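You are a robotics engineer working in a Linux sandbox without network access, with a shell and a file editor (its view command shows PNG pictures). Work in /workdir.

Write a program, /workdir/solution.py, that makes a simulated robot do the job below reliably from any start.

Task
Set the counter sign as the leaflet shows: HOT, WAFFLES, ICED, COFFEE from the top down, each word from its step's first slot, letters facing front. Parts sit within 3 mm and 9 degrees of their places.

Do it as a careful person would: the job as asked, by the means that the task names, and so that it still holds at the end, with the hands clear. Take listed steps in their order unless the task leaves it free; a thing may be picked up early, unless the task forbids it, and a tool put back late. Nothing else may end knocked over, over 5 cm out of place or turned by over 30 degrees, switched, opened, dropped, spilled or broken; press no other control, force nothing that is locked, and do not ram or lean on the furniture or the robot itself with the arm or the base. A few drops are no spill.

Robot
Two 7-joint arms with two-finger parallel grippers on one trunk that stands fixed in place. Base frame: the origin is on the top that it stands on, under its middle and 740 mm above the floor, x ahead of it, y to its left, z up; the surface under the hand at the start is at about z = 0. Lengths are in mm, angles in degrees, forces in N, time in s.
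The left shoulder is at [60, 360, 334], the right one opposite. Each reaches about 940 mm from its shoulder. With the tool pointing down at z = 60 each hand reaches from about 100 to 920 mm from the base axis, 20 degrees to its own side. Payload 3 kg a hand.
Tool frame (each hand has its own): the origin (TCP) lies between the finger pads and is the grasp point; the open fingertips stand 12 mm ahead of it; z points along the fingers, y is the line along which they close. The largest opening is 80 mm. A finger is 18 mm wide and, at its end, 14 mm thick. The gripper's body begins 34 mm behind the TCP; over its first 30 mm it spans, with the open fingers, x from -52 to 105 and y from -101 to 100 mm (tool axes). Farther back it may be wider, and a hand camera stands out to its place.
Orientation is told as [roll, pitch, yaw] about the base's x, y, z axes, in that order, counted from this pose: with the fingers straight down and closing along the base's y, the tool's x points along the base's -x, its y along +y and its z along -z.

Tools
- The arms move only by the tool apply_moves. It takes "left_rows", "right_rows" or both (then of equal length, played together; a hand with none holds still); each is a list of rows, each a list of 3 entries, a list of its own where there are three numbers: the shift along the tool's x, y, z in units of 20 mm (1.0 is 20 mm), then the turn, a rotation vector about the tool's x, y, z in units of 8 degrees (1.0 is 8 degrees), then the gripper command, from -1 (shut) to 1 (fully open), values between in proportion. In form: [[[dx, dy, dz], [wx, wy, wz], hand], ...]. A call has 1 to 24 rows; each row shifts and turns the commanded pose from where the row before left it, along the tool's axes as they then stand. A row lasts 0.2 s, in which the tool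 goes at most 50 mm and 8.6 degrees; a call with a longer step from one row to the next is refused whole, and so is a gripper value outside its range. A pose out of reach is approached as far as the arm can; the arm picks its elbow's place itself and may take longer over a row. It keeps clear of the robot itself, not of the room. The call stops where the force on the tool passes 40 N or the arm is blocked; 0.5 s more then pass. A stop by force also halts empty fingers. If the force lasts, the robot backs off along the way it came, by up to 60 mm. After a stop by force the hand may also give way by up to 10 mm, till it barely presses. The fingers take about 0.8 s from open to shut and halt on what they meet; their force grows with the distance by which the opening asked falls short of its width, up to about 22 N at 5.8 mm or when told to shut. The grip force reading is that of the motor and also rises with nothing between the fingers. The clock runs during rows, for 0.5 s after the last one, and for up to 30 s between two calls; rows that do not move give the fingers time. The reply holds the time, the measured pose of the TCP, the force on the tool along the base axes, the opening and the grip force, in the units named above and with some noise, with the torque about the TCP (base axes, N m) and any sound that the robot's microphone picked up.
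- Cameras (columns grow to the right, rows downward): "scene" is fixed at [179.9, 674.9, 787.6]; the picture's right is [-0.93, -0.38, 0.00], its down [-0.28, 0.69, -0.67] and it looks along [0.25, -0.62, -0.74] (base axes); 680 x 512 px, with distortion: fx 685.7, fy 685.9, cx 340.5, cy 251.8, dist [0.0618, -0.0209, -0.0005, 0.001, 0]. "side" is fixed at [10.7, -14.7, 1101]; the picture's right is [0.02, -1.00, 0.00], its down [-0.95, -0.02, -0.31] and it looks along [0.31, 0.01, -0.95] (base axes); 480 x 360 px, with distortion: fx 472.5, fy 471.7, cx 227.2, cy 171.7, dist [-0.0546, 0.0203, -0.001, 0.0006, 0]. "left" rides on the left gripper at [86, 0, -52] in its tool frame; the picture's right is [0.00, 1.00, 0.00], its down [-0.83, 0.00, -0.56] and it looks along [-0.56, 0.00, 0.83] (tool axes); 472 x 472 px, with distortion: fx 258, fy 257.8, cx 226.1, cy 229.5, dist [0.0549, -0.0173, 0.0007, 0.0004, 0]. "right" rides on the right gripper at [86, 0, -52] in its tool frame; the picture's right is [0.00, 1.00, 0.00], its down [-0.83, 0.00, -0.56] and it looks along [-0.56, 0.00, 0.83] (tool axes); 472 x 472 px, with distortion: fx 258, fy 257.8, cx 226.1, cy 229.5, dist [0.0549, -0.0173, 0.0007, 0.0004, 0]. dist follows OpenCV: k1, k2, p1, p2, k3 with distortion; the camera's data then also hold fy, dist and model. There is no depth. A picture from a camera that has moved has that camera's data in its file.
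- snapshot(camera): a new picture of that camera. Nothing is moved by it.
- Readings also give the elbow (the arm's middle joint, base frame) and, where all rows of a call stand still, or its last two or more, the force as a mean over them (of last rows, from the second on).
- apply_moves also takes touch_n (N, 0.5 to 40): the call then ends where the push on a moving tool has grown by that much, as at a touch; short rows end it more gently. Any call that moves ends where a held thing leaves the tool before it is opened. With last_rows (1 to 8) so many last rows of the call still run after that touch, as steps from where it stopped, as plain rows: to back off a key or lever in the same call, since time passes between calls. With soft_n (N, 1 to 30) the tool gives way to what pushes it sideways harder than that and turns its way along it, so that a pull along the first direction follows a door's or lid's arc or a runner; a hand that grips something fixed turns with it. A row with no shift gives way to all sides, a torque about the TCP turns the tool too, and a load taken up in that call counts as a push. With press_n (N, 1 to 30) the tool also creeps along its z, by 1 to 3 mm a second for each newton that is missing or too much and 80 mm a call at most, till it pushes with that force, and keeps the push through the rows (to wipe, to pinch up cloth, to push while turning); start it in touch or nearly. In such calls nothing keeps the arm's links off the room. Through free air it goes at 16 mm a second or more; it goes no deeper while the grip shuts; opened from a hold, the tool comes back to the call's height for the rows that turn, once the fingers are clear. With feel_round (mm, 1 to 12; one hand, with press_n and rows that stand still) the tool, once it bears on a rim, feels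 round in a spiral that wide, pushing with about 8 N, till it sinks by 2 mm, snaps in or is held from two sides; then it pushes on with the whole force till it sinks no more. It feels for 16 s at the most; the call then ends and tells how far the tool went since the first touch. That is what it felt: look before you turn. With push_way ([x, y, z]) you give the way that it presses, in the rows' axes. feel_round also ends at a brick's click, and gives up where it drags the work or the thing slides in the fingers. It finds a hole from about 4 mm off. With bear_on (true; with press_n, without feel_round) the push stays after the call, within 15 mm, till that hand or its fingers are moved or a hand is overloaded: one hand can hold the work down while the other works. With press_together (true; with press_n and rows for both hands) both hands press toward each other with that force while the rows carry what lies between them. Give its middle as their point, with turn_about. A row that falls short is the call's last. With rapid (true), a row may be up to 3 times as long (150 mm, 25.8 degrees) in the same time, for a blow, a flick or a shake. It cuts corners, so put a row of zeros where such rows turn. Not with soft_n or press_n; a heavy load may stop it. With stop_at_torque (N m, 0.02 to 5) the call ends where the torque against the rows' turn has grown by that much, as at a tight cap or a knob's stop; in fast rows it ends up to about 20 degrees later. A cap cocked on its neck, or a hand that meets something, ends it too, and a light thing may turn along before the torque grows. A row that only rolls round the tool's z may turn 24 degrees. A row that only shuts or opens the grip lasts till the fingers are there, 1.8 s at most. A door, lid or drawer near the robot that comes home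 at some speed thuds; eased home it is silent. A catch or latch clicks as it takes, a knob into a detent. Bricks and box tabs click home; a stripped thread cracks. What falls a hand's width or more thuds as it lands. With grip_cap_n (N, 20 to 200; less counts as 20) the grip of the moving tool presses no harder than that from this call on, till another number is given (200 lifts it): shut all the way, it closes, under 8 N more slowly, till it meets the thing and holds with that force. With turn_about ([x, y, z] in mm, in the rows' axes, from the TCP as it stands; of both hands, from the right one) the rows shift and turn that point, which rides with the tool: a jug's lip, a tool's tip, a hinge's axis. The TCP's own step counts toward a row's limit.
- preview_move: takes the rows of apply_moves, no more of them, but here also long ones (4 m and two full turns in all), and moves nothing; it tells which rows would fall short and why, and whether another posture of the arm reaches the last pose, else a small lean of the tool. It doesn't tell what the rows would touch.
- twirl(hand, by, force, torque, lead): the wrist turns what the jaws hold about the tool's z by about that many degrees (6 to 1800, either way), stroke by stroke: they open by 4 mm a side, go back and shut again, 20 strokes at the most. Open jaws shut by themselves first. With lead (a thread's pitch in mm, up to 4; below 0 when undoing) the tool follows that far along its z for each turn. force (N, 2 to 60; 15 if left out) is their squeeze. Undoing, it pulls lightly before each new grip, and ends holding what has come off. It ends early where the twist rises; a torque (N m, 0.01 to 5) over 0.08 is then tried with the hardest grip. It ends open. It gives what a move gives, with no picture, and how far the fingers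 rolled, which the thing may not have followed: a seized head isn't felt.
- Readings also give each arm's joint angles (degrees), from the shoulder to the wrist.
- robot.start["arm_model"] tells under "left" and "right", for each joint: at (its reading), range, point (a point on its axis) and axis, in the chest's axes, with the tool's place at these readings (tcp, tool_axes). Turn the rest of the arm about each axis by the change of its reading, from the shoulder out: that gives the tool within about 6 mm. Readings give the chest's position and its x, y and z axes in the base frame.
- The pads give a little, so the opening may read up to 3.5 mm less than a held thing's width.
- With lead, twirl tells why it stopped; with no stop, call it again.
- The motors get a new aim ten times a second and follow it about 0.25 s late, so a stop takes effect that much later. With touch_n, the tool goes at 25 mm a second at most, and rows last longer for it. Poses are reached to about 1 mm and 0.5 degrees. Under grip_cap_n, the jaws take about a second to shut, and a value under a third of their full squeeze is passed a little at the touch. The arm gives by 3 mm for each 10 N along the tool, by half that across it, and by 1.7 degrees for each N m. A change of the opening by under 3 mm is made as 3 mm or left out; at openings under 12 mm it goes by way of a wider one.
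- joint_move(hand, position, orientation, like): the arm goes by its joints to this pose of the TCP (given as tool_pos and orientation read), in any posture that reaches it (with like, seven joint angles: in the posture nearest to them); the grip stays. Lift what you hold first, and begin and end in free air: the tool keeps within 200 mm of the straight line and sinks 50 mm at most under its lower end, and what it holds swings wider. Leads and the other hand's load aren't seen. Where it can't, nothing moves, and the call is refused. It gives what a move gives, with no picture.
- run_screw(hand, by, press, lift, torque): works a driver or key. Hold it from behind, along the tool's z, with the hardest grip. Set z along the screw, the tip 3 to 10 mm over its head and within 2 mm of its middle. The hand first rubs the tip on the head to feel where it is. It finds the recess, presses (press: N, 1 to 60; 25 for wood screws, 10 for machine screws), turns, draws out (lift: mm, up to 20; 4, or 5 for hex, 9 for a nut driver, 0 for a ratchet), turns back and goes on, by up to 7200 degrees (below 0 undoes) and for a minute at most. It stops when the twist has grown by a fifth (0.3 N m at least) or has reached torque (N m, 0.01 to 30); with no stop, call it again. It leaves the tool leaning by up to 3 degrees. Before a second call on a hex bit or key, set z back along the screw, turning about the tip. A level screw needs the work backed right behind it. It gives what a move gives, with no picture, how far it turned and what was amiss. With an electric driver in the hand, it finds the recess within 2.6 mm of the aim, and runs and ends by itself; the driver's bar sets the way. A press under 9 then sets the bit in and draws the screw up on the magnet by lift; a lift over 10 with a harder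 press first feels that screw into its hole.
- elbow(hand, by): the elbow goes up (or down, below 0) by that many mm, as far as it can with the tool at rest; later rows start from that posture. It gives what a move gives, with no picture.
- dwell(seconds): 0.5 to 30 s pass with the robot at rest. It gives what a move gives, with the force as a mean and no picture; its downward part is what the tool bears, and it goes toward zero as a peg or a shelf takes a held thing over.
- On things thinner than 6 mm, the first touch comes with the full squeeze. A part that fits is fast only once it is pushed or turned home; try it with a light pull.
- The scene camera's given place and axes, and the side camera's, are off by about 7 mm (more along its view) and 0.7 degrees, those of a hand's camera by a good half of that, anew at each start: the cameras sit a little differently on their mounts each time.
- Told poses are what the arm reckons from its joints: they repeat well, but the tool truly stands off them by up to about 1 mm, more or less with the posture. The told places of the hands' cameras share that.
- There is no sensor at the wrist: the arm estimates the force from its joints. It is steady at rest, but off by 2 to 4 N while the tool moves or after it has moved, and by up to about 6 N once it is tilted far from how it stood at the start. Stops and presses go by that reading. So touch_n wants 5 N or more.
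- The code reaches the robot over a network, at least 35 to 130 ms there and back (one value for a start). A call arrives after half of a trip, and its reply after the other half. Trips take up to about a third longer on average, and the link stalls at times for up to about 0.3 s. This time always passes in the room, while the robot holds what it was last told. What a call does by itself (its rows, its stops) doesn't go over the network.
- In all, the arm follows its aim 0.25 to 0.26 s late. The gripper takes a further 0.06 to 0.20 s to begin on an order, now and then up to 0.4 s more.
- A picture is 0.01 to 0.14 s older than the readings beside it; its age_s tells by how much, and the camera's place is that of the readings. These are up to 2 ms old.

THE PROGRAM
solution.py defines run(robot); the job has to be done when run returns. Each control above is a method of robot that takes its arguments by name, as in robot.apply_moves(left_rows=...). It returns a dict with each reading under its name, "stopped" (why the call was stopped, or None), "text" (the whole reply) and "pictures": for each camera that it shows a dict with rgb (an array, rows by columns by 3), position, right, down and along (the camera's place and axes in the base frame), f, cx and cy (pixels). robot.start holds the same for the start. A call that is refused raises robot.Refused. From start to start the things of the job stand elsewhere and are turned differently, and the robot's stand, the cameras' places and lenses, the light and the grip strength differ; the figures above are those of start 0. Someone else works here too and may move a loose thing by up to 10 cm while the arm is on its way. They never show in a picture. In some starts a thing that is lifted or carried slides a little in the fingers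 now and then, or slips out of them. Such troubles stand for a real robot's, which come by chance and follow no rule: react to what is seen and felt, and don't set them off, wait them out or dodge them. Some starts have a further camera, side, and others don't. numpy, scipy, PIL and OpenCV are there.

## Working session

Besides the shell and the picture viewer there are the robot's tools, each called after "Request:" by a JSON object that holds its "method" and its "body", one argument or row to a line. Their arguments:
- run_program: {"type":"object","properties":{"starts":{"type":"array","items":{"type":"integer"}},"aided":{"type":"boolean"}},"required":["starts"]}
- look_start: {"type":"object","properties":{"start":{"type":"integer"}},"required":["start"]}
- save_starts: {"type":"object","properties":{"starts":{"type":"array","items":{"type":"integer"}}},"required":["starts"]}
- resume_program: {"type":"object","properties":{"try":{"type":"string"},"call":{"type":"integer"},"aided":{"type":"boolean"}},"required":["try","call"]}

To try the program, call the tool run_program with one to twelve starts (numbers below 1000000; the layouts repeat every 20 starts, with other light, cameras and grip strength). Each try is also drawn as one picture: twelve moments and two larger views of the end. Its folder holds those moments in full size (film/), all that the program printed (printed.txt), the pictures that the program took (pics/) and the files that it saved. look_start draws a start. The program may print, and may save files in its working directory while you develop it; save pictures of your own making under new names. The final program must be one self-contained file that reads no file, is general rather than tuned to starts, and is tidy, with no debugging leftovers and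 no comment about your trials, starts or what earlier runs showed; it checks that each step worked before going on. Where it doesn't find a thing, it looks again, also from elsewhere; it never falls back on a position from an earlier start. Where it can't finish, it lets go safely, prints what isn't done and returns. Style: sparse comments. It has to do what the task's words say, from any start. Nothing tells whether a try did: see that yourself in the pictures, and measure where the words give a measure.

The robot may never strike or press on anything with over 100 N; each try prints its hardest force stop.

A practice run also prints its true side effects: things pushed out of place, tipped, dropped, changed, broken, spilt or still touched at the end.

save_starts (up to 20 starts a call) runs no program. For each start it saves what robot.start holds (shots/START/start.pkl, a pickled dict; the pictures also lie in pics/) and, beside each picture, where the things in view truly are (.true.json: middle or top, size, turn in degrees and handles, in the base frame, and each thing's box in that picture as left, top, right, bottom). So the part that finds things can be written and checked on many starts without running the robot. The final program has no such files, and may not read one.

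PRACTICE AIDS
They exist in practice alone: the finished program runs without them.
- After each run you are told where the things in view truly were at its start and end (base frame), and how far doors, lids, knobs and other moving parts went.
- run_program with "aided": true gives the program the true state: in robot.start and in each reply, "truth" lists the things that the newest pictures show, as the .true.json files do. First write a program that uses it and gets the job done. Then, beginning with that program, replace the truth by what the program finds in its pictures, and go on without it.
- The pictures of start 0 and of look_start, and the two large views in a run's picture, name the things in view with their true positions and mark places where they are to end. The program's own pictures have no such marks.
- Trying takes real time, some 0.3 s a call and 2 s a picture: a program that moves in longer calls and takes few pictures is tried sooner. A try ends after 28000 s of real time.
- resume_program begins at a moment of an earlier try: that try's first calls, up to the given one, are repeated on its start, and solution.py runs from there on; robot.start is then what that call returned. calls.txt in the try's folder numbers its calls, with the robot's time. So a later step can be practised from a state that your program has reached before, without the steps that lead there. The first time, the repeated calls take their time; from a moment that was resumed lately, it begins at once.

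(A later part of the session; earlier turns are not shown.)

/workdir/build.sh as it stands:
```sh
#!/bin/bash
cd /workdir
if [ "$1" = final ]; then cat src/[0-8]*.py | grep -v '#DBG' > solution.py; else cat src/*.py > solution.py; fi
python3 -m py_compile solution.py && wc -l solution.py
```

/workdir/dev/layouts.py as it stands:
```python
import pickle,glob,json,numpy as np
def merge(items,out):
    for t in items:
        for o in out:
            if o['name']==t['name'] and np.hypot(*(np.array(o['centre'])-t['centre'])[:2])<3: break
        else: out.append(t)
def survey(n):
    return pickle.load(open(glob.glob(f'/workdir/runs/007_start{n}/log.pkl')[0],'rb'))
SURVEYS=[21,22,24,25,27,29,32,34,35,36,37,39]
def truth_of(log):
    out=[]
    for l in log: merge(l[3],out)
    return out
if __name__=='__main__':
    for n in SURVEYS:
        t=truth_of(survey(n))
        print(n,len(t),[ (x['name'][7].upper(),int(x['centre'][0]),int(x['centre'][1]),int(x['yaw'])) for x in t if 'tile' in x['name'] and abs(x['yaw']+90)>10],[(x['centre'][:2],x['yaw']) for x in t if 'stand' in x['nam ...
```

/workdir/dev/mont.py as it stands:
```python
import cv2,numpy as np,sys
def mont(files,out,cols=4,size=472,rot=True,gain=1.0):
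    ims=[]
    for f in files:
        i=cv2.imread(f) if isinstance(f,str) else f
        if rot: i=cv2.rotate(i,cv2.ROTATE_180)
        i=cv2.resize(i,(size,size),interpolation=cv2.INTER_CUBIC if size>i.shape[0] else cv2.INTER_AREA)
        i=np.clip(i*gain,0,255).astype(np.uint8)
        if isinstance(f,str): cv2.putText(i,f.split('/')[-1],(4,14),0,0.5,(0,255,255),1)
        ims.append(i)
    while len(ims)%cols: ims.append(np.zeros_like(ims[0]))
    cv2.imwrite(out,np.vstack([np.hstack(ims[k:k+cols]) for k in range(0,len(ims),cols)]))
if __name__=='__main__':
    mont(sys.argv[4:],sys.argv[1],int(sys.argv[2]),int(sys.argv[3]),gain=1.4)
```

```bash
cd /workdir; cat src/50_scene.py src/60_plan.py
```

```text
# ---------------------------------------------------------------- what is known of the table

class Tile:
    """A loose tile. Once its letter is read, its frame is the tile's own."""

    def __init__(self, frame, upright=0.0):
        self.frame = frame
        self.scores = np.zeros((len(LETTERS), len(FLIPS)))
        self.scores[:, 1::2] -= upright
        self.letter = None
        self.read_from = []
        self.searches = self.moves = 0
        self.failures = Counter()

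    @property
    def box(self):
        return self.frame, TILE_HALF


class Scene:
    def __init__(self):
        self.stand = None
        self.stand_lost = False
        self.trays = {}
        self.leaflets = []
        self.loose = []
        self.lost = []
        self.seated = {}
        self.room = None

    def seat(self, step, slot):
        return seat_pose(self.stand, step, slot)

    def things(self, skip=None):
        """Everything that stands up from the table."""
        boxes = self.leaflets + [tile.box for tile in self.loose if tile is not skip]
        if self.stand is not None:
            boxes += stand_boxes(self.stand) + [(self.seat(*key), TILE_HALF) for key in self.seated]
        return boxes

    def solids(self, skip=None):
        table = (pose((0, 0, -50)), np.array([2000.0, 2000.0, 50.0]))
        return Boxes(self.things(skip) + [table]
                     + [box for tray in self.trays.values() for box in tray_boxes(tray)])

    def floor(self, points):
        height = np.zeros(np.shape(points)[:-1])
        for tray in self.trays.values():
            on_tray = (np.abs(carry(inverse(tray), points)[..., :2]) < TRAY_HALF).all(axis=-1)
            height = np.where(on_tray, TRAY_FLOOR, height)
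        return height

    def measure_room(self):
        """The stretch of table that the things on it show to be free of walls."""
        corners = np.concatenate([carry(tray, lattice((-1, 1), (-1, 1), [0]) * (*TRAY_HALF, 0))
                                  for tray in self.trays.values()])
        self.room = (corners[:, 0].max() + 170, corners[:, 1].min() - 120, corners[:, 1].max() + 120)

    def safe_height(self):
        """Above this nothing is in the way, even if the stand has been pushed aside."""
        if self.room is None:
            return 230.0
        tops = [STEP_TOPS[step] + 2 * TILE_HALF[2] - SLOT_DEPTH for step, _ in self.seated]
        return max(STEP_TOPS + tuple(tops)) + 12

    def missing(self):
        return sum(map(len, WORDS)) - len(self.seated) - len(self.loose)

    def unread(self):
        return [tile for tile in self.loose if tile.letter is None]

    def name_tiles(self):
        """Gives each tile its letter once that is clearly the likeliest of those left."""
        while True:
            left = Counter("".join(WORDS))
            left.subtract(tile.letter for tile in [*self.seated.values(), *self.loose])
            spent = np.array([[-15.0 * (left[letter] < 1)] for letter in LETTERS])
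            best = (6.0, None, None)
            for tile in self.unread():
                scores = (tile.scores + spent).ravel()
                second, first = np.argsort(scores)[-2:]
                if scores[first] - scores[second] > best[0]:
                    best = (scores[first] - scores[second], tile, first)
            _, tile, index = best
            if tile is None:
                return
            tile.letter = LETTERS[index // len(FLIPS)]
            tile.frame = tile.frame @ FLIPS[index % len(FLIPS)]
            dbg('  named', tile.letter, tile.frame[:3, 3], '%.0f' % yaw_of(tile.frame), 'margin %.0f' % best[0])  #DBG

    def fit_tile(self, frame, views, skip=None, freedom=(4, 4, 0.7, 0, 0, 6), reaches=(4, 2.5, 1.5),
                 lit_top=False):
        things = self.things(skip)
        sights = [tile_sight(view, frame, things, lit_top) for view in views]
        return Fit(frame, sights, freedom, reaches)

    def lose(self, tile):
        dbg('  LOST', tile.letter, tile.frame[:3, 3])  #DBG
        if tile in self.loose:
            self.loose.remove(tile)
        tile.searches = 0
        self.lost.append(tile)

    def review(self, view):
        """Gives up the stand and the tiles that this picture shows to have left their places."""
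        if distance(view.frame, self.stand) < 450:
            fit = fit_stand(self.stand, [view], self.seated, [tile.box for tile in self.loose], (3, 1.5))
            if len(fit.agree) >= 25 and (fit.share < 0.45 or distance(fit.frame, self.stand) > 6):
                dbg('  STAND LOST', len(fit.agree), fit.share, fit.step[:3])  #DBG
                self.stand_lost = True
                return
        for tile in list(self.loose):
            if distance(view.frame, tile.frame) < 380:
                fit = self.fit_tile(tile.frame, [view], tile, (1.5, 1.5, 0.3, 0, 0, 2), (3, 1.5))
                if len(fit.agree) >= 12 and fit.share < 0.45:
                    self.lose(tile)

    def check_seat(self, view, key, read=False):
        """Gives up a slot whose tile this picture shows to be gone, too high or of another letter."""
        tile = self.seated.pop(key)
        tile.frame = self.seat(*key)
        fit = self.fit_tile(tile.frame, [view], None, (0.7, 0.7, 3, 1, 1, 1), (5, 3, 1.5))
        scores = read_tile(view, fit.frame, self.things()) if read else np.zeros_like(tile.scores)
        doubt = scores.max() - scores[LETTERS.index(tile.letter), 0]
        dbg('  seat', tile.letter, fit.step[:3], len(fit.agree), '%.2f' % fit.share, 'doubt %.0f of %.0f' % (doubt, np.ptp(scores)))  #DBG
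        if len(fit.agree) >= 8 and fit.share < 0.4:
            self.lose(tile)
        elif doubt > 20:
            self.loose.append(Tile(tile.frame))
        elif fit.count >= 8 and fit.step[2] > 3:
            tile.frame = fit.frame
            self.loose.append(tile)
        else:
            self.seated[key] = tile

    def on_stand(self, tile):
        return bool((np.abs(carry(inverse(self.stand), tile.frame[:3, 3])[:2])
                     < (STAND_HALF_LENGTH, 2 * STEP_DEPTH)).all())

    def add(self, frame, upright=0.0):
        """Enters a tile that was found; one that has not moved after all keeps its letter."""
        tile = Tile(frame, upright)
        if self.lost:
            old = min(self.lost, key=lambda lost: distance(lost.frame, frame))
            self.lost.remove(old)
            tile.moves = old.moves
            for flip in FLIPS if old.letter and distance(old.frame, frame) < 4 else ():
                if np.linalg.norm(turn_between(old.frame, frame @ flip)) < 10:
                    tile.frame, tile.letter, tile.failures = frame @ flip, old.letter, old.failures
        self.loose.append(tile)

    def read_letters(self, view):
        for tile in self.unread():
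            fit = self.fit_tile(tile.frame, [view], tile, (2, 2, 0.1, 0, 0, 1), (3, 1.5))
            if fit.share > 0.65:
                others = [(frame, half + 1) for frame, half in self.things(tile)]
                tile.scores += read_tile(view, fit.frame, others)
        self.name_tiles()

    def add_standing(self, views, middle, half=280.0, upright=0.0):
        """Adds the standing tiles that all these pictures agree on."""
        height = TRAY_FLOOR + 2 * TILE_HALF[2]
        for place, yaw, _ in find_tops(views[0], middle, half, height, least=0.1)[:60]:
            place[2] = self.floor(place) + TILE_HALF[2]
            things = self.things()
            if not self.missing():
                return
            if Boxes(things).clearance(place[None])[0] < 5 or not views[0].shows(place + UP * 22, things):
                continue
            fit = self.fit_tile(level_pose(place, yaw), views, freedom=(5, 5, 1.5, 0, 0, 8), lit_top=True)
            if fit.share > 0.8 and fit.count >= 14 and abs(fit.step[2]) < 4:
                frame = self.fit_tile(level_pose((*fit.frame[:2, 3], place[2]), yaw_of(fit.frame)),
                                      views, freedom=(5, 5, 0, 0, 0, 8), lit_top=True).frame
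                self.add(frame, upright)
                dbg('  tile', frame[:3, 3], '%.0f' % yaw_of(frame), fit.count, '%.2f %.1f' % (fit.share, fit.step[2]))  #DBG

    def free_spots(self, tile, radius, away=0.0):
        """Places on the trays and the table with level room around them, the nearest first."""
        front, right, left = self.room
        spots = lattice(np.arange(190, front - 70, 17), np.arange(right + 110, left - 110, 17), [6])
        uneven = self.things(tile)
        for tray in self.trays.values():
            uneven += tray_boxes(tray)[1:] + [(tray @ pose((x, 0, 0)), np.array([13, 112, 10]))
                                              for x in RAILS]
        spots = spots[Boxes(uneven).clearance(spots) > radius]
        spots[:, 2] = self.floor(spots)
        far = np.linalg.norm(spots - tile.frame[:3, 3], axis=1)
        cost = far + 150 * (spots[:, 2] == 0) + 1000 * (far < away)
        return spots[np.argsort(cost)]


# ---------------------------------------------------------------- planning

# Room for a grip: the opening beyond the tile's width, the margins of the fingers and of the hand.
AMPLE, ROOMY, TIGHT = (14.0, 1.5, 6.0), (8.0, 1.5, 5.0), (3.5, 0.3, 1.5)

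def has_room(scene, arm, tools, points, margin, skip=None):
    """For each tool pose: whether these points of the hand keep clear of things, walls and robot."""
    solids, (shoulder_x, shoulder_y, _) = scene.solids(skip), np.abs(arm.kinematics.shoulder)
    front, right, left = scene.room or (np.inf, -np.inf, np.inf)
    for tool in tools:
        cloud = carry(tool, points)
        x, y, _ = cloud.T
        yield (np.hypot(x - shoulder_x, np.abs(y) - shoulder_y).min() > 106
               and np.hypot(x, y).min() > 85 and x.max() < front and right < y.min() < y.max() < left
               and (solids.near(cloud, np.max(margin)).clearance(cloud) > margin).all())


def clear(scene, arm, tools, points, margin, skip=None):
    """Which tool poses the arm reaches with these points of the hand clear of everything."""
    tools = np.asarray(tools).reshape(-1, 4, 4)
    good, _, wrist, elbow = arm.kinematics.solve(tools)
    good &= scene.solids(skip).clearance(np.stack([wrist, elbow], axis=1)).min(axis=1) > 70
    good[good] = list(has_room(scene, arm, tools[good], points, margin, skip))
    return good


def lifted(tool, points, height):
    """The tool's pose, raised if need be till all these points are above that height."""
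    return shifted(tool, UP * max(height - carry(tool, points)[:, 2].min(), 0))


def hops_through(scene, arm, stops, points, skip):
    """Short joint moves from stop to stop, each as the poses on its way and its last angles."""
    easy, postures, _, _ = arm.kinematics.solve(np.array(stops))
    if not easy[1:].all():
        return None
    hops = []
    for start, end, first, last in zip(stops, stops[1:], postures, postures[1:]):
        count = int(max(distance(start, end) / 250, np.abs(last - first).max() / 100)) + 1
        angles = np.linspace(first, last, 8 * count + 1)[1:]
        tools = [arm.kinematics.forward(posture) for posture in angles[:-1]] + [end]
        if (min(carry(tool, points)[:, 2].min() for tool in tools) < scene.safe_height()
                or not all(has_room(scene, arm, tools[not hops:], points, 10.0, skip))):
            return None
        hops += [(tools[i:i + 8], angles[i + 7]) for i in range(0, len(tools), 8)]
    return hops


def route(scene, arm, start, goal, points, skip=None):
    """A pose to rise to and the hops that lead from there to above the goal, or None."""
    gate = tool_pose((450, 0, 270), -45 * arm.side)
    under_other_hand = (max(start[2, 3], goal[2, 3]) > 400
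                        and min(start[1, 3] * arm.side, goal[1, 3] * arm.side) < -100)
    for heights, detour in itertools.product(((4, 30, 60), (100, 160)), range(5)):
        for height in scene.safe_height() + np.array(heights):
            first, last = (lifted(tool, points, height) for tool in (start, goal))
            out, back = (shifted(tool, (80, 0, 0)) for tool in (first, last))
            vias = ([], [gate], [out], [back], [out, gate, back])[detour]
            if under_other_hand and detour not in (1, 4):
                continue
            if distance(first, start) < 1 or arm.kinematics.solve(first[None])[0][0]:
                hops = hops_through(scene, arm, [first, *vias, last], points, skip)
                if hops:
                    return first, hops
    return None


def upper_side(frame):
    """The normal of the tile's face that looks up most, in the tile's own axes."""
    axis = np.abs(frame[2, :3]).argmax()
    return np.eye(3)[axis] * np.sign(frame[2, axis])


def lying_axes(side):
    """Level axes in the frame of a tile that rests with this side up, and its halves along them."""
    x = np.eye(3)[1 if side[0] else 0]
    turn = np.column_stack([x, np.cross(side, x), side])
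    return pose(turn=turn), np.abs(turn.T) @ TILE_HALF


def resting_pose(spot, side, yaw):
    axes, half = lying_axes(side)
    return level_pose(spot + UP * half[2], yaw) @ inverse(axes)


class Grip:
    """One way for one arm to hold a tile that rests with this side up; hold is in its frame."""

    def __init__(self, arm, side, yaw, lean=0.0, shift=0.0):
        axes, half = lying_axes(side)
        along, across = half[:2] if yaw % 180 == 0 else half[1::-1]
        sin, cos = abs(np.sin(np.radians(lean))), np.cos(np.radians(lean))
        depth = min(GRIP_DEPTH + 9 * sin, 2 * half[2] - 2)
        place = (shift * max(along - 9, 0), 0, half[2] - depth + FINGERTIP * cos + 9 * sin)
        self.hold = axes @ pose(turn=UP * yaw) @ tool_pose(place, pitch=lean)
        self.arm, self.width, self.key = arm, 2 * across, (arm.hand, *side, yaw, lean, shift)

    def fits(self, scene, tile, frames, room):
        """At which of these poses of the tile the hand has room to come and go."""
        spare, for_fingers, for_body = room
        tools = np.asarray(frames).reshape(-1, 4, 4) @ self.hold
        good, points = tools[:, 2, 2] < -0.4, hand_points(self.width + spare)
        margin = np.where(points[:, 2] > -30, for_fingers, for_body)
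        for height in (*(tools[:, 2, 3] + [[0], [30], [70]]), scene.safe_height() + 60):
            if good.any():
                tools[:, 2, 3] = height
                good[good] = clear(scene, self.arm, tools[good], points, margin, tile)
        return good


def plain_grips(arms, side, shifts):
    return [Grip(arm, side, yaw, lean, shift) for lean in (0, 20, -20, 35, -32, 45, 52, 58)
            for shift in shifts for arm in arms for yaw in (0, 180, 90, 270)]


def tipping_grips(arms, side, end):
    """Grips on a lying tile from its top (1) or its foot (-1), which also reach it standing."""
    grips = [Grip(arm, side, yaw, lean, np.sign(lean))
             for lean in (50, -30, 46, -26) for arm in arms for yaw in (90, 270)]
    return [grip for grip in grips if grip.hold[2, 3] * end > 0]


def transfers(scene, tile, grips, side, then=None, away=0.0):
    """Grips and free places, with this side up, to which they can take the tile for a next grip."""
    spots = scene.free_spots(tile, 24 if side[2] else 32, away)[:300:3] if grips else []
    for first in range(0, len(spots), 6):
        rests = np.array([resting_pose(spot, side, yaw_of(scene.stand) + turn) for spot in spots[first:first + 6]
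                          for turn in (0, 45, -45, 90, -90, 135, -135, 180)])
        if then is not None:
            rests = rests[np.any([grip.fits(scene, tile, rests, AMPLE) for grip in then], axis=0)]
        for grip in grips if len(rests) else ():
            for rest in rests[grip.fits(scene, tile, rests, AMPLE)][:1]:
                yield grip, rest


def plan_moves(scene, arms, tile, seat=None):
    """Grips on a tile and where each takes it: to the seat, to a better pose, or just elsewhere."""
    arms = sorted(arms, key=lambda arm: np.linalg.norm(arm.kinematics.shoulder - tile.frame[:3, 3]))
    seating = [Grip(arm, UP, yaw) for arm in arms for yaw in (0, 180)]
    if seat is not None:
        seating = [grip for grip in seating if grip.fits(scene, tile, seat, TIGHT)[0]]
    side = upper_side(tile.frame)
    if side[2] > 0:
        tips = []
    elif side[2] == 0:
        tips = [(tipping_grips(arms, side, 1), UP, seating)]
    else:
        tips = [(tipping_grips(arms, flank, -1), flank, tipping_grips(arms, flank, 1))
                for flank in np.array([(1, 0, 0), (-1, 0, 0), (0, -1, 0), (0, 1, 0)])]
    for room in (ROOMY, TIGHT) if seating else ():
        def usable(grips):
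            return [grip for grip in grips if grip.fits(scene, tile, tile.frame, room)[0]]

        if seat is not None and not tips:
            yield from ((grip, seat) for grip in usable(seating))
        for grips, new_side, then in tips:
            yield from itertools.islice(transfers(scene, tile, usable(grips), new_side, then), 4)
        grips = usable(plain_grips(arms, side, [0])) or usable(plain_grips(arms, side, [-1, 1]))
        then = [grip for tip in tips[:2] for grip in tip[0]] or seating
        yield from itertools.islice(transfers(scene, tile, grips, side, then, 70 * (seat is None)), 12)


def choose_move(scene, arms, tile, seat=None):
    """The first planned move that has a way and has not gone wrong yet, or else least often."""
    failed = []
    for grip, target in plan_moves(scene, arms, tile, seat):
        arm, start = grip.arm, tile.frame @ grip.hold
        if (tile.failures[grip.key] < 3
                and route(scene, arm, arm.aim, start, hand_points(grip.width + AMPLE[0]), tile)
                and route(scene, arm, start, target @ grip.hold, with_tile(grip.hold, grip.width), tile)):
            if not tile.failures[grip.key]:
                return grip, target
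            failed.append((grip, target))
    return min(failed, key=lambda move: tile.failures[move[0].key], default=None)


def viewpoints(target, azimuths, elevations, heights, mount):
    """Tool poses at these heights whose camera sees the target from these directions."""
    tools = []
    for azimuth, swing, pitch in lattice(azimuths, (0, -30, 30, -60, 60), (-15, 5, 25)):
        tool = tool_pose((0, 0, 0), azimuth + 180 + swing, pitch)
        base = target - tool[:3, :3] @ mount[:3, 3]
        for elevation, height in lattice(elevations, heights):
            ray = pose(turn=(0, 0, azimuth))[:3, :3] @ pose(turn=(0, -elevation, 0))[:3, 0]
            tools.append(shifted(tool, base + ray * (height - base[2]) / ray[2]))
    return np.array(tools)


def reading_worth(camera, faces, things=None):
    """How well the camera would show each of these tile fronts."""
    points = np.array([carry(face, lattice((-10, 10), [-TILE_HALF[1]], (-6, 18))) for face in faces])
    toward = camera.eye - points.mean(axis=1)
    facing = -(unit(toward) * np.array([face[:3, 1] for face in faces])).sum(axis=1)
    detail = facing * camera.focal[0] ** 2 / (toward ** 2).sum(axis=1)
    seen = camera.frames(camera.project(points), 25)
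    if things is not None:
        seen &= ~things.hide(points, camera.eye)
    return np.clip(detail, 0, 1.3) ** 1.5 * (facing > 0.3) * seen.mean(axis=1) ** 3


def best_views(scene, arms, target, directions, worth, avoid):
    """Arms and tool poses for the pictures of the highest worth, away from earlier ones."""
    options = []
    for arm in arms:
        tools = viewpoints(target, *directions, arm.mount)
        for tool in tools[arm.kinematics.solve(tools)[0] & (tools[:, 2, 3] > target[2] + 60)]:
            camera = Camera(arm.lens, tool @ arm.mount)
            if all(np.linalg.norm(camera.eye - eye) > 50 for eye in avoid):
                ease = (1.2 if arm.busy else 1) * (1 - distance(tool, arm.aim) / 5000
                                                   - abs(wrap(heading(tool) - heading(arm.aim))) / 2000)
                ease *= 1 if target[1] * arm.side > -100 else 0.6
                options.append((ease * worth(camera, None), ease, arm, tool, camera))
    ranked, points = [], hand_points(80)
    for hope, ease, arm, tool, camera in sorted(options, key=lambda option: -option[0]):
        if hope <= (sorted(entry[0] for entry in ranked)[-3] if len(ranked) >= 3 else 0):
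            break
        if clear(scene, arm, tool, points, 20.0)[0]:
            value = ease * worth(camera, Boxes(scene.things() + finger_boxes(tool, 80)))
            ranked += [(value, arm, tool)] if value > 0 else []
    return [entry[1:] for entry in sorted(ranked, key=lambda entry: -entry[0])[:3]]


def reading_views(scene, arms, faces, weights, avoid):
    """Views of these tile fronts, above all of the first; closer ones once others have failed."""
    face = faces[0]
    heights = scene.safe_height() + 22 + np.array((0, 50) if len(avoid) < 3 else (-55, -25, 0, 50))
    azimuths = np.degrees(np.arctan2(-face[1, 1], -face[0, 1])) + np.array([0, -25, 25, -50, 50])
    directions = ((np.arange(0, 360, 60), (60, 80), heights) if face[2, 1] < -0.7
                  else (azimuths, (30, 37, 44, 52, 60), heights))

    def worth(camera, things):
        each = reading_worth(camera, faces, things)
        return each @ weights * (each[0] > 0.05)

    return best_views(scene, arms, face[:3, 3] + UP * 6, directions, worth, avoid)


def overhead_views(scene, arms, place, reach, avoid):
    """Views from above of the table round this place."""
    ring = place + lattice((-0.3, 0, 0.3), (-0.3, 0, 0.3), [0]) * reach

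    def worth(camera, things):
        seen = camera.frames(camera.project(ring), 30)
        if things is not None:
            seen &= ~things.hide(ring, camera.eye, spare=60)
        return seen[4] * seen.mean() * unit(camera.eye - place)[2] ** 2

    directions = np.arange(0, 360, 45), (82, 70, 55), [place[2] + reach - 85]
    return best_views(scene, arms, place, directions, worth, avoid)
```

```bash
cd /workdir; cat src/70_job.py src/90_debug.py
```

```text
# ---------------------------------------------------------------- the job

class Job:
    def __init__(self, robot):
        readings = dict(robot.start)
        self.arms = [Arm(robot, hand, readings) for hand in HANDS]
        self.scene = Scene()
        self.proofs = Counter()  # how often each finished word has been read back
        self.proved = set()
        self.scans = []  # places still to be searched for missing tiles

    # ------------------------------------------------------------ getting about

    def park(self, arm):
        if arm.busy:
            self.hover(arm, tool_pose((500, 330 * arm.side, 540)), alone=False)
            arm.busy = False

    def hover(self, arm, goal, opening=None, alone=True):
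        """Takes the hand to the goal, or as far down toward it as is safe without a look."""
        for other in self.arms if alone else ():
            if other is not arm:
                self.park(other)
        points = arm.points(opening or 0)
        way = route(self.scene, arm, arm.aim, goal, points)
        if way is None:
            raise Trouble(f"the {arm.hand} arm has no way to {goal[:3, 3].round()}")
        arm.busy = True
        if distance(arm.aim, way[0]) > 1:
            arm.move(way[0], step=20)
        for hop in way[1]:
            self.feel_hold(arm)
            arm.swing(*hop)
        end, changed = lifted(goal, points, self.scene.safe_height()), False
        if opening and not arm.held:
            changed, arm.opening = abs(opening - arm.gap) > 3, opening
        if changed or distance(arm.aim, end) > 6:
            arm.move(end, step=20)

    def descend(self, arm, goal, step=10.0):
        if distance(arm.aim, goal) > 3:
            arm.move(goal, step, touch_n=12)

    def retreat(self, arm):
        goal = lifted(arm.aim, arm.points(), self.scene.safe_height() + 4)
        if distance(arm.aim, goal) > 1:
            arm.play(sweep(arm.aim, goal, step=15))

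    def look(self, arm):
        """Takes a picture, and checks in it the held tile and what else it shows."""
        self.feel_hold(arm)
        view = arm.look()
        if arm.held:
            self.see_hold(arm, view)
            view.blinds.append((view.tool @ inverse(arm.hold), TILE_HALF + 1))
        if self.scene.room and not self.scene.stand_lost:
            self.scene.review(view)
        return view

    def look_first(self, options):
        """A picture from the first of these arms and poses that has a way there, or None."""
        for arm, tool in options:
            try:
                self.hover(arm, tool, 80.0)
                self.descend(arm, lifted(tool, arm.points(), 0 if self.scene.room else 200))
                return self.look(arm)
            except Trouble as trouble:
                dbg('  no look', trouble)  #DBG
                self.retreat(arm)
        return None

    def look_down(self, place, reach, earlier):
        arms = [arm for arm in self.arms if arm.held] or self.arms
        return self.look_first(overhead_views(self.scene, arms, place, reach, [view.eye for view in earlier]))

    # ------------------------------------------------------------ the first look round

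    def survey(self):
        scene = self.scene
        for arm in self.arms:
            self.park(arm)
        pairs = []
        for arm in self.arms:
            self.calibrate(arm)
            pairs.append(self.survey_side(arm))
        scene.measure_room()
        for arm, views in zip(self.arms, pairs):
            scene.add_standing(views, scene.trays[arm.hand][:2, 3], upright=10.0)
        self.plan_scans()
        dbg('missing', scene.missing())  #DBG

    def calibrate(self, arm):
        """Finds the stand, and with it how the camera sits on the hand."""
        for x, y in ((400, 20), (430, 170), (430, -130), (500, 60)):
            first = self.look_first([(arm, tool_pose((x, y * arm.side, 330), -20 * arm.side, 25))])
            if first is None:
                continue
            arm.mount = mount_from_pads(first)
            stand, views = find_stand(first, (x - 50, y * arm.side))[0], [first]
            for yaw in (-90, -160):
                tools = []
                for turn, out, pitch in itertools.product((0, 20, 40), (0, 50), (20, 5)):
                    tool = tool_pose((0, 0, 0), (yaw + turn) * arm.side, pitch)
                    eye = stand[:3, 3] + (out, 0, 350) + tool[:3, 0] * (50, 50, 0)
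                    tools.append((arm, shifted(tool, eye - tool[:3, :3] @ arm.mount[:3, 3])))
                views += filter(None, [self.look_first(tools)])
            fit = fit_stand(stand, views, reaches=(6, 4, 2.5, 1.5), calibrate=True)
            dbg('calib', arm.hand, len(views), fit.share, fit.frame[:3, 3], yaw_of(fit.frame), fit.step[6:])  #DBG
            if fit.share > 0.8 and len(views) > 1:
                arm.mount = arm.mount @ fit.mount
                self.scene.stand = levelled(fit.frame)
                return
        raise Trouble("the stand was not found")

    def survey_side(self, arm):
        """Finds the tray on this arm's side, and the leaflet if it stands there."""
        scene = self.scene
        for x, y in ((420, 260), (380, 220), (440, 300)):
            views = [self.look_first([(arm, tool_pose((x, (y + out) * arm.side, 330), 0, 25))]) for out in (0, 60)]
            tray = find_tray(views, (350, (y + 30) * arm.side)) if all(views) else None
            if tray is not None:
                scene.trays[arm.hand] = tray
                points = raised_points(*views)
                leaflet = find_leaflet(points[(Boxes(stand_boxes(scene.stand)).clearance(points) > 15)
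                                              & (scene.floor(points) * (points[:, 2] < 70) == 0)])
                dbg('tray', tray[:2, 3], yaw_of(tray), leaflet and (leaflet[0][:3, 2], carry(leaflet[0], (0, -165, 27))))  #DBG
                scene.leaflets += [leaflet] if leaflet else []
                return views
        raise Trouble(f"no tray was found on the {arm.hand}")

    # ------------------------------------------------------------ looking again

    def plan_scans(self):
        front, right, left = self.scene.room
        self.scans = [(tray[:3, 3], 280) for tray in self.scene.trays.values()]
        self.scans += [((x, y), 330) for x in (260, front - 150) for y in np.linspace(right + 170, left - 170, 4)]

    def refind_stand(self):
        scene, views = self.scene, []
        for shift in (0, 0, 120, -120):
            view = self.look_down(scene.stand[:3, 3] + (0, shift, 80), 330, views)
            if view is None:
                continue
            views.append(view)
            for stand in [scene.stand] + find_stand(view, scene.stand[:2, 3], scene.seated, 270)[:3]:
                fit = fit_stand(stand, views[-2:], scene.seated, reaches=(6, 4, 2.5, 1.5))
                dbg('  refind', fit.frame[:3, 3], yaw_of(fit.frame), fit.count, fit.share)  #DBG
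                if fit.share > 0.75 and fit.count > 25:
                    scene.stand, scene.stand_lost = levelled(fit.frame), False
                    return
        raise Trouble("the stand was not found again")

    def search(self, place, reach):
        """Looks over the table round this place for tiles that are not accounted for."""
        dbg('SEARCH', place, reach)  #DBG
        views = []
        for _ in range(3):
            views += filter(None, [self.look_down(np.array([*place[:2], 20]), reach, views)])
        if len(views) > 1 and not self.scene.stand_lost:
            self.scene.add_standing(views, place[:2], 0.7 * reach)

    def read_more(self):
        """Takes one more picture of the fronts of unread tiles. Tells whether there was one."""
        faces = []
        for tile in self.scene.unread():
            odds = np.exp(tile.scores - tile.scores.max()).sum(axis=0)
            for side in (0, 2):
                face = tile.frame @ FLIPS[side]
                chance = odds[side:side + 2].sum() / odds.sum()
                if chance > 0.05 and face[2, 1] < 0.7 and len(tile.read_from) < 6:
                    faces.append((chance * (1.5 + face[0, 1]) / (1 + len(tile.read_from)), face, tile))
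        faces.sort(key=lambda entry: -entry[0])
        for index, (_, _, tile) in enumerate(faces):
            order = [faces[index]] + faces[:index] + faces[index + 1:]
            weights = np.array([entry[0] for entry in order])
            weights[0] *= 2
            view = self.look_first(reading_views(self.scene, self.arms, [entry[1] for entry in order],
                                                 weights, tile.read_from))
            if view:
                dbg('read', tile.frame[:3, 3], view.tool[:3, 3], heading(view.tool))  #DBG
                tile.read_from.append(view.eye)
                self.scene.read_letters(view)
                return True
        return False

    def proofread(self, step):
        """Reads a finished word back from the front and gives up the slots that are wrong."""
        scene, keys = self.scene, [(step, slot) for slot in range(len(WORDS[step]))]
        faces = [scene.seat(*key) for key in keys]
        faces.insert(0, faces.pop(len(faces) // 2))
        self.proofs[step] += 1
        view = self.look_first(reading_views(scene, self.arms, faces, np.ones(len(faces)), []))
        if scene.stand_lost:
            return
        for key in keys if view and self.proofs[step] < 3 else ():
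            scene.check_seat(view, key, read=True)
        if all(key in scene.seated for key in keys):
            self.proved.add(step)

    # ------------------------------------------------------------ handling a tile

    def feel_hold(self, arm):
        if arm.held and arm.gap < arm.grip.width / 2:
            self.let_go(arm, 40)
            raise Trouble("a tile has slipped out")

    def see_hold(self, arm, view):
        """Follows the held tile where it has slid in the fingers."""
        frame, things, best = view.tool @ inverse(arm.hold), self.scene.things(), (-np.inf, None)
        for slide in (0, 1, 2, 3, 4, 5.5, 7):
            guess = shifted(frame, -UP * slide)
            fit = Fit(guess, [tile_sight(view, guess, things)], (0.4, 1, 0.4, 2, 3, 2), (2.5, 1.5), axes=frame[:3, :3])
            best = max(best, (fit.support - 0.04 * slide - 0.1 * (slide > 0), fit), key=lambda entry: entry[0])
        fit = best[1]
        dbg('  in hand', carry(inverse(frame), fit.frame[:3, 3]), fit.step[3:6], fit.count, '%.2f' % fit.share, arm.gap)  #DBG
        arm.hold_known = fit.share > 0.5 or len(fit.agree) < 5
        if fit.share > 0.5:
            arm.hold = inverse(fit.frame) @ view.tool

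    def let_go(self, arm, opening, frame=None):
        """Opens the fingers on a tile that now rests in this pose, or else somewhere below."""
        tile, arm.held = arm.held, None
        if frame is None:
            tile.frame = arm.tool @ inverse(arm.hold)
            self.scene.lose(tile)
        else:
            tile.frame, tile.read_from = frame, []
            self.scene.loose.append(tile)
        arm.set_opening(opening)

    def aim_at(self, arm, tile, reaches):
        """Corrects a tile's place from a picture, and makes sure that nothing has been moved."""
        scene, known = self.scene, len(self.scene.loose)
        view = self.look(arm)
        if scene.stand_lost or len(scene.loose) < known:
            raise Trouble("something has been moved")
        fit = scene.fit_tile(tile.frame, [view], tile, (4, 4, 0.3, 0, 0, 6), reaches)
        dbg('  refit', fit.step[:6], fit.count, '%.2f' % fit.share)  #DBG
        if len(fit.agree) >= 5:
            if fit.share < 0.55:
                scene.lose(tile)
                raise Trouble("a tile is not where it was")
            tile.frame = fit.frame

    def pick(self, tile, grip):
        arm, scene = grip.arm, self.scene
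        room = next((room for room in (AMPLE, ROOMY) if grip.fits(scene, tile, tile.frame, room)[0]), TIGHT)
        self.hover(arm, shifted(tile.frame @ grip.hold, UP * 70), grip.width + room[0])
        self.aim_at(arm, tile, (6, 3, 1.5))
        self.descend(arm, shifted(tile.frame @ grip.hold, UP * 22))
        self.aim_at(arm, tile, (4, 2))
        arm.move(shifted(tile.frame @ grip.hold, UP * 19))
        self.descend(arm, tile.frame @ grip.hold, step=5)
        arm.set_opening(0)
        dbg('  gap', arm.gap, (inverse(tile.frame) @ arm.tool - grip.hold)[:3, 3])  #DBG
        if not -3.5 < arm.gap - grip.width < 1.5:
            scene.lose(tile)
            arm.set_opening(max(grip.width, arm.gap) + room[0])
            raise Trouble("the fingers did not close on the tile")
        scene.loose.remove(tile)
        off = (inverse(tile.frame) @ arm.tool - grip.hold)[:3, 3]
        closing = grip.hold[:3, 1]
        arm.held, arm.grip, arm.hold = tile, grip, shifted(grip.hold, off - closing * (off @ closing))

    def insert(self, arm, key):
        scene, views = self.scene, []

        def over(height):
            return shifted(arm.placing(scene.seat(*key)), UP * height)

        self.hover(arm, over(50))
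        for height in (22, 13):
            views.append(self.look(arm))
            fit = fit_stand(scene.stand, views, scene.seated)
            dbg('  stand', fit.step[[0, 1, 2, 5]], fit.count, '%.2f' % fit.share, fit.error[:3])  #DBG
            if scene.stand_lost or fit.share < 0.5:
                scene.stand_lost = True
                raise Trouble("the stand is not where it was")
            if not arm.hold_known:
                raise Trouble("the tile sits askew in the fingers")
            scene.stand = levelled(fit.frame)
            self.descend(arm, over(height), step=10 if height > 20 else 5)
        stopped = arm.play(sweep(arm.aim, over(0.5), step=3), touch_n=14)
        dbg('  down', (inverse(over(0)) @ arm.tool)[:3, 3], arm.read('ft_force'), stopped and 'STOPPED')  #DBG
        if (arm.tool - over(0))[2, 3] > 2.5:
            arm.move(over(11.5))
            stopped = arm.play([arm.aim] * 3, press_n=6, feel_round=3)
            dbg('  FEEL', (inverse(over(0)) @ arm.tool)[:3, 3], arm.read('ft_force'), stopped)  #DBG
        self.feel_hold(arm)
        if (arm.tool - over(0))[2, 3] > 4.5:
            raise Trouble("the tile does not go into its slot")
        scene.seated[key], arm.held = arm.held, None
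        arm.set_opening(arm.grip.width + TIGHT[0])
        arm.rise(25)
        scene.check_seat(arm.look(), key)

    def put_down(self, arm, rest):
        scene = self.scene
        self.hover(arm, shifted(arm.placing(rest), UP * 60))
        known = len(scene.loose)
        self.look(arm)
        if scene.stand_lost or len(scene.loose) < known:
            raise Trouble("something has been moved")
        goal = arm.placing(rest)
        stopped = (arm.play(sweep(arm.aim, shifted(goal, UP * 8), step=10), touch_n=10)
                   or arm.play(sweep(arm.aim, shifted(goal, -UP), step=2), touch_n=6))
        dbg('  put', (arm.tool - goal)[:3, 3], arm.read('ft_force'), stopped and 'STOPPED')  #DBG
        self.feel_hold(arm)
        above = (arm.tool - goal)[2, 3]
        if above > 20:
            raise Trouble("something is in the way of the tile")
        landed = shifted(rest, (arm.tool - goal)[:3, 3] * (1, 1, 0)) if above < 4 and arm.hold_known else None
        self.let_go(arm, arm.grip.width + 10, landed)
        arm.rise(40)

    def set_aside(self, arm):
        """Puts a tile that is still in the fingers on any free spot."""
        scene, tile = self.scene, arm.held
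        tile.frame = arm.tool @ inverse(arm.hold)
        for side in (UP, np.array(arm.grip.key[1:4])):
            moves = itertools.islice(transfers(scene, tile, [arm.grip], side), tile.failures["aside"], None)
            for _, rest in moves:
                if route(scene, arm, arm.aim, arm.placing(rest), arm.points()):
                    tile.failures["aside"] += 1
                    return self.put_down(arm, rest)
        tile.failures["aside"] = 0
        raise Trouble("there is no place for the tile in the fingers")

    def carry_out(self, tile, grip, target, key=None):
        dbg('MOVE', tile.letter, tile.frame[:3, 3], '%.0f' % yaw_of(tile.frame), grip.key, key or target[:3, 3])  #DBG
        tile.moves += 1
        try:
            self.pick(tile, grip)
            if key:
                self.insert(grip.arm, key)
            else:
                self.put_down(grip.arm, target)
        except Trouble:
            tile.failures[grip.key] += not self.scene.stand_lost
            raise

    def fill(self, key):
        """Moves a tile one stage toward this slot. Tells whether there was a way to."""
        scene, seat = self.scene, self.scene.seat(*key)
        tiles = [tile for tile in scene.loose if tile.letter == WORDS[key[0]][key[1]] and tile.moves < 14]
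        moves = [(tile, *move) for tile in tiles if (move := choose_move(scene, self.arms, tile, seat))]
        if moves:
            tile, grip, target = min(moves, key=lambda move: (
                not scene.on_stand(move[0]), move[2] is not seat,
                np.linalg.norm(move[1].arm.kinematics.shoulder - move[0].frame[:3, 3])))
            self.carry_out(tile, grip, target, key if target is seat else None)
            return True
        neighbours = [other for tile in tiles for other in scene.loose
                      if 0 < distance(tile.frame, other.frame) < 70]
        return self.shift_any(neighbours)

    def shift_any(self, tiles):
        """Moves one of these tiles to an open place, or stands it up. Tells whether one was."""
        for tile in sorted(tiles, key=lambda tile: tile.moves):
            move = choose_move(self.scene, self.arms, tile) if tile.moves < 8 else None
            if move:
                self.carry_out(tile, *move)
                return True
        return False

    # ------------------------------------------------------------ the whole

    def advance(self):
        """Does the next thing that is to be done. Tells whether there was one."""
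        scene = self.scene
        if scene.stand_lost:
            self.refind_stand()
        for tile in scene.lost:
            if tile.searches < 2:
                tile.searches += 1
                self.search(tile.frame[:3, 3], (280, 400)[tile.searches - 1])
                return True
        for arm in self.arms:
            if arm.held:
                self.set_aside(arm)
                return True
        if scene.missing() and self.scans:
            self.search(*self.scans.pop(0))
            return True
        if not scene.missing():
            self.plan_scans()
        if self.read_more() or self.shift_any(scene.unread()):
            return True
        for step, word in enumerate(WORDS):
            open_keys = [(step, slot) for slot in range(len(word)) if (step, slot) not in scene.seated]
            if not open_keys and step not in self.proved:
                self.proofread(step)
                return True
            if any(self.fill(key) for key in open_keys):
                return True
        return False

    def attempt(self, action, *arguments):
        """Returns what the action returns; after trouble, lifts the hands clear and returns None."""
        try:
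            return action(*arguments)
        except Trouble as trouble:
            print(f"Trouble: {trouble}.")
            dbg('TROUBLE', trouble)  #DBG
        for arm in self.arms:
            with contextlib.suppress(Trouble):
                self.retreat(arm)
        return None

    def run(self):
        troubles = 0
        self.attempt(self.survey)
        for _ in range(300 if self.scene.room else 0):
            busy = self.attempt(self.advance)
            troubles += busy is None
            if busy is False or troubles > 40:
                break
        for arm in self.arms:
            for _ in range(3):
                if arm.held:
                    self.attempt(self.set_aside, arm)
            self.attempt(self.park, arm)
        for step, word in enumerate(WORDS):
            left = [letter for slot, letter in enumerate(word) if (step, slot) not in self.scene.seated]
            print(f"Not done: {word} lacks {', '.join(left)}." if left else f"{word} is set.")


def run(robot):
    Job(robot).run()


import time, traceback, pickle
np.set_printoptions(precision=2, suppress=True, linewidth=200)
_out, _views, _state = [], [], {'t': 0, 'calls': 0}
import builtins
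_print = builtins.print
def print(*a):
    if 'Not done' in a[0]: _print(*a)
def dbg(*a):
    _out.append('%6.1f ' % _state['t'] + ' '.join(str(np.round(x, 2)) if isinstance(x, float) else str(x) for x in a))
def dbg_view(arm, view, picture):
    job = _state['job']
    p = {k: v for k, v in picture.items() if k != 'rgb'}
    p['jpg'] = cv2.imencode('.png', picture['rgb'], [cv2.IMWRITE_PNG_COMPRESSION, 1])[1]
    _views.append(dict(picture=p, tool=view.tool, gap=view.gap, mount=arm.mount, hand=arm.hand, hold=arm.hold if arm.held else None,
        stand=job.scene.stand, seated={k: t.letter for k, t in job.scene.seated.items()}, loose=[(t.frame, t.letter) for t in job.scene.loose], trays=dict(job.scene.trays), leaflets=list(job.scene.leaflets), t=_state['t'], truth=_state.get('truth')))
    view.index = len(_views) - 1
    dbg('  [view %d]' % view.index)
def dbg_move(arm, goal, stopped, kind):
    reply = arm.readings
    _state['t'] = reply['time']
    if stopped: dbg('  STOP', kind, stopped[:100])
    for line in reply['text'].split('\n'):
        if 'sound' in line or 'heard' in line: dbg('  SOUND', line)
    e = arm.kinematics.solve(arm.tool[None])[3][0]
    if np.linalg.norm(e - arm.read('elbow')) > 45: dbg('  ELBOW', kind, e, arm.read('elbow'))
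    dbg('    mv', kind, arm.hand[0], goal[:3, 3].round(), (arm.tool - goal)[:3, 3], 'gap', arm.gap)
class _Spy:
    def __init__(s, robot): s._r = robot
    def __getattr__(s, n):
        f = getattr(s._r, n)
        if n in ('start', 'Refused'): return f
        def g(**k):
            r = f(**k); _state['calls'] += 1
            if n == 'snapshot': _state['truth'] = r.get('truth')
            return r
        return g
def run(robot):
    t0, c0 = time.time(), time.process_time()
    try:
        _state['job'] = Job(_Spy(robot))
        _state['job'].run()
    except Exception:
        dbg('EXC', traceback.format_exc())
        _print('EXC', traceback.format_exc().split('\n')[-2])
    s = _state['job'].scene
    dbg('END seated', len(s.seated), 'calls', _state['calls'], 'real %.0f cpu %.0f' % (time.time() - t0, time.process_time() - c0))
    _print(_out[-1], 'sounds', sum('SOUND' in l for l in _out), 'troubles', sum('TROUBLE' in l for l in _out), 'feel', sum('FEEL' in l for l in _out))
    open('out.txt', 'w').write('\n'.join(_out) + '\n')
    pickle.dump(_views, open('views.pkl', 'wb'))
```

```bash
cd /workdir; ./build.sh; cat dev/lib.py dev/t_plan.py
```

```text
1816 solution.py
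import glob,sys,pickle,time
sys.path.insert(0,'/workdir/dev')
for f in sorted(glob.glob('/workdir/src/[0-8]*.py')):
    exec(compile(open(f).read(),f,'exec'))
from layouts import *
from mont import mont
np.set_printoptions(precision=2,suppress=True,linewidth=170)
NOM=pose((86.5,0,-52.1),Rotation.from_euler('xyz',[-34.2,0,90],degrees=True).as_matrix())
def view_of(l,mount=NOM):
    h,tag,r,truth,pic=l
    tool=pose(r[h+'_tool_pos'],told_frame(pic)[:3,:3]@NOM[:3,:3].T)
    v=View(pic,tool,r[h+'_finger_gap'],mount); v.hand=h; v.tag=tag
    return v
def canvas(v,k=2,gain=None):
    im=v.rgb[...,::-1]; im=255*np.clip(im/np.percentile(im,99.5),0,1)**.8
    return cv2.resize(im,None,fx=k,fy=k,interpolation=cv2.INTER_CUBIC).clip(0,255).astype(np.uint8).copy()
def draw_box(im,v,frame,half,col=(0,255,0),k=2):
    c=lattice(*[(-1,1)]*3); p=((v.project(carry(frame,c*half))+.5)*k-.5)
    for i in range(8):
        for j in range(i):
            if np.abs(c[i]-c[j]).sum()==2: cv2.line(im,tuple((p[i]*16).astype(int)),tuple((p[j]*16).astype(int)),col,1,cv2.LINE_AA,4)
def draw_edges(im,v,edges,col=(0,255,0),k=2):
    a=(v.project(edges[:,0]-edges[:,1])+.5)*k-.5;b=(v.project(edges[:,0]+edges[:,1])+.5)*k-.5
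    for p,q in zip(a,b): cv2.line(im,tuple((p*16).astype(int)),tuple((q*16).astype(int)),col,1,cv2.LINE_AA,4)
def dbg(*a): print(*a)
def load(run):
    import os
    d=sorted(glob.glob(f'/workdir/runs/{run}*'))[-1]
    return pickle.load(open(d+'/views.pkl','rb'))
def vw(e,mount=None):
    p=dict(e['picture']); p['rgb']=cv2.imdecode(p['jpg'],1)
    return View(p,e['tool'],e['gap'],e['mount'] if mount is None else mount)
def scene_of(e):
    s=Scene(); s.stand=e['stand']; s.trays=e['trays']; s.leaflets=e['leaflets']; s.seated={}
    for k,l in e['seated'].items(): s.seated[k]=Tile(s.seat(*k)); s.seated[k].letter=l
    for f,l in e['loose']:
        t=Tile(f); t.letter=l; s.loose.append(t)
    if s.trays: s.measure_room()
    return s
def show(run,idx,cols=3,size=620,boxes=True):
    L=load(run); ims=[]
    for i in idx:
        e=L[i]; v=vw(e); im=canvas(v,2)
        if boxes:
            for f,l in e['loose']:
                if v.frames(v.project(f[:3,3])): draw_box(im,v,f,TILE_HALF)
            if e['hold'] is not None: draw_box(im,v,v.tool@inverse(e['hold']),TILE_HALF,(255,255,0))
        im=cv2.rotate(im,cv2.ROTATE_180); cv2.putText(im,str(i),(8,30),0,1,(0,0,255),2); ims.append(im)
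    mont(ims,'/workdir/view/a.png',min(cols,len(ims)),size,rot=False)
from lib import *
import json,sys
class R:
    def __init__(s,start): s.start=start
def world(n):
    start=pickle.load(open(f'/workdir/shots/{n}/start.pkl','rb')); T=[]
    for f in glob.glob(f'/workdir/shots/{n}/pics/*.true.json'):
        j=json.load(open(f)); merge(j['things'] if isinstance(j,dict) else j,T)
    s=Scene(); rd=dict(start); arms=[Arm(R(start),h,rd) for h in HANDS]
    for t in T:
        if 'stand' in t['name']: s.stand=level_pose((*t['centre'][:2],0),t['yaw'])
        elif 'tile' in t['name']:
            k=Tile(level_pose(t['centre'],t['yaw'])); k.letter=t['name'][7].upper(); s.loose.append(k)
    for side,h in zip((1,-1),HANDS):
        P=np.array([t.frame[:3,3] for t in s.loose if (t.frame[1,3]-s.stand[1,3])*side>0])
        s.trays[h]=level_pose((*(P.min(0)+P.max(0))[:2]/2,0),0)
    s.measure_room()
    return s,arms
if __name__=='__main__':
  for n in range(20):
    s,arms=world(n); out=[]; t0=time.time()
    for t in s.loose:
        step,slot=[(i,w.index(t.letter)) for i,w in enumerate(WORDS) if t.letter in w][0]
        seat=s.seat(step,slot); p=choose_move(s,arms,t,seat)
        if p is None: out.append('NONE%s'%t.frame[:2,3].round())
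        elif p[1] is not seat:
            g=p[0]; lean=np.degrees(np.arccos(-g.hold[2,2]))
            out.append('%s%s%d/%d'%(t.frame[:2,3].astype(int),g.arm.hand[0],g.width,round(lean)))
    print(n,len(s.loose),'%.1fs'%(time.time()-t0),' '.join(out))
```

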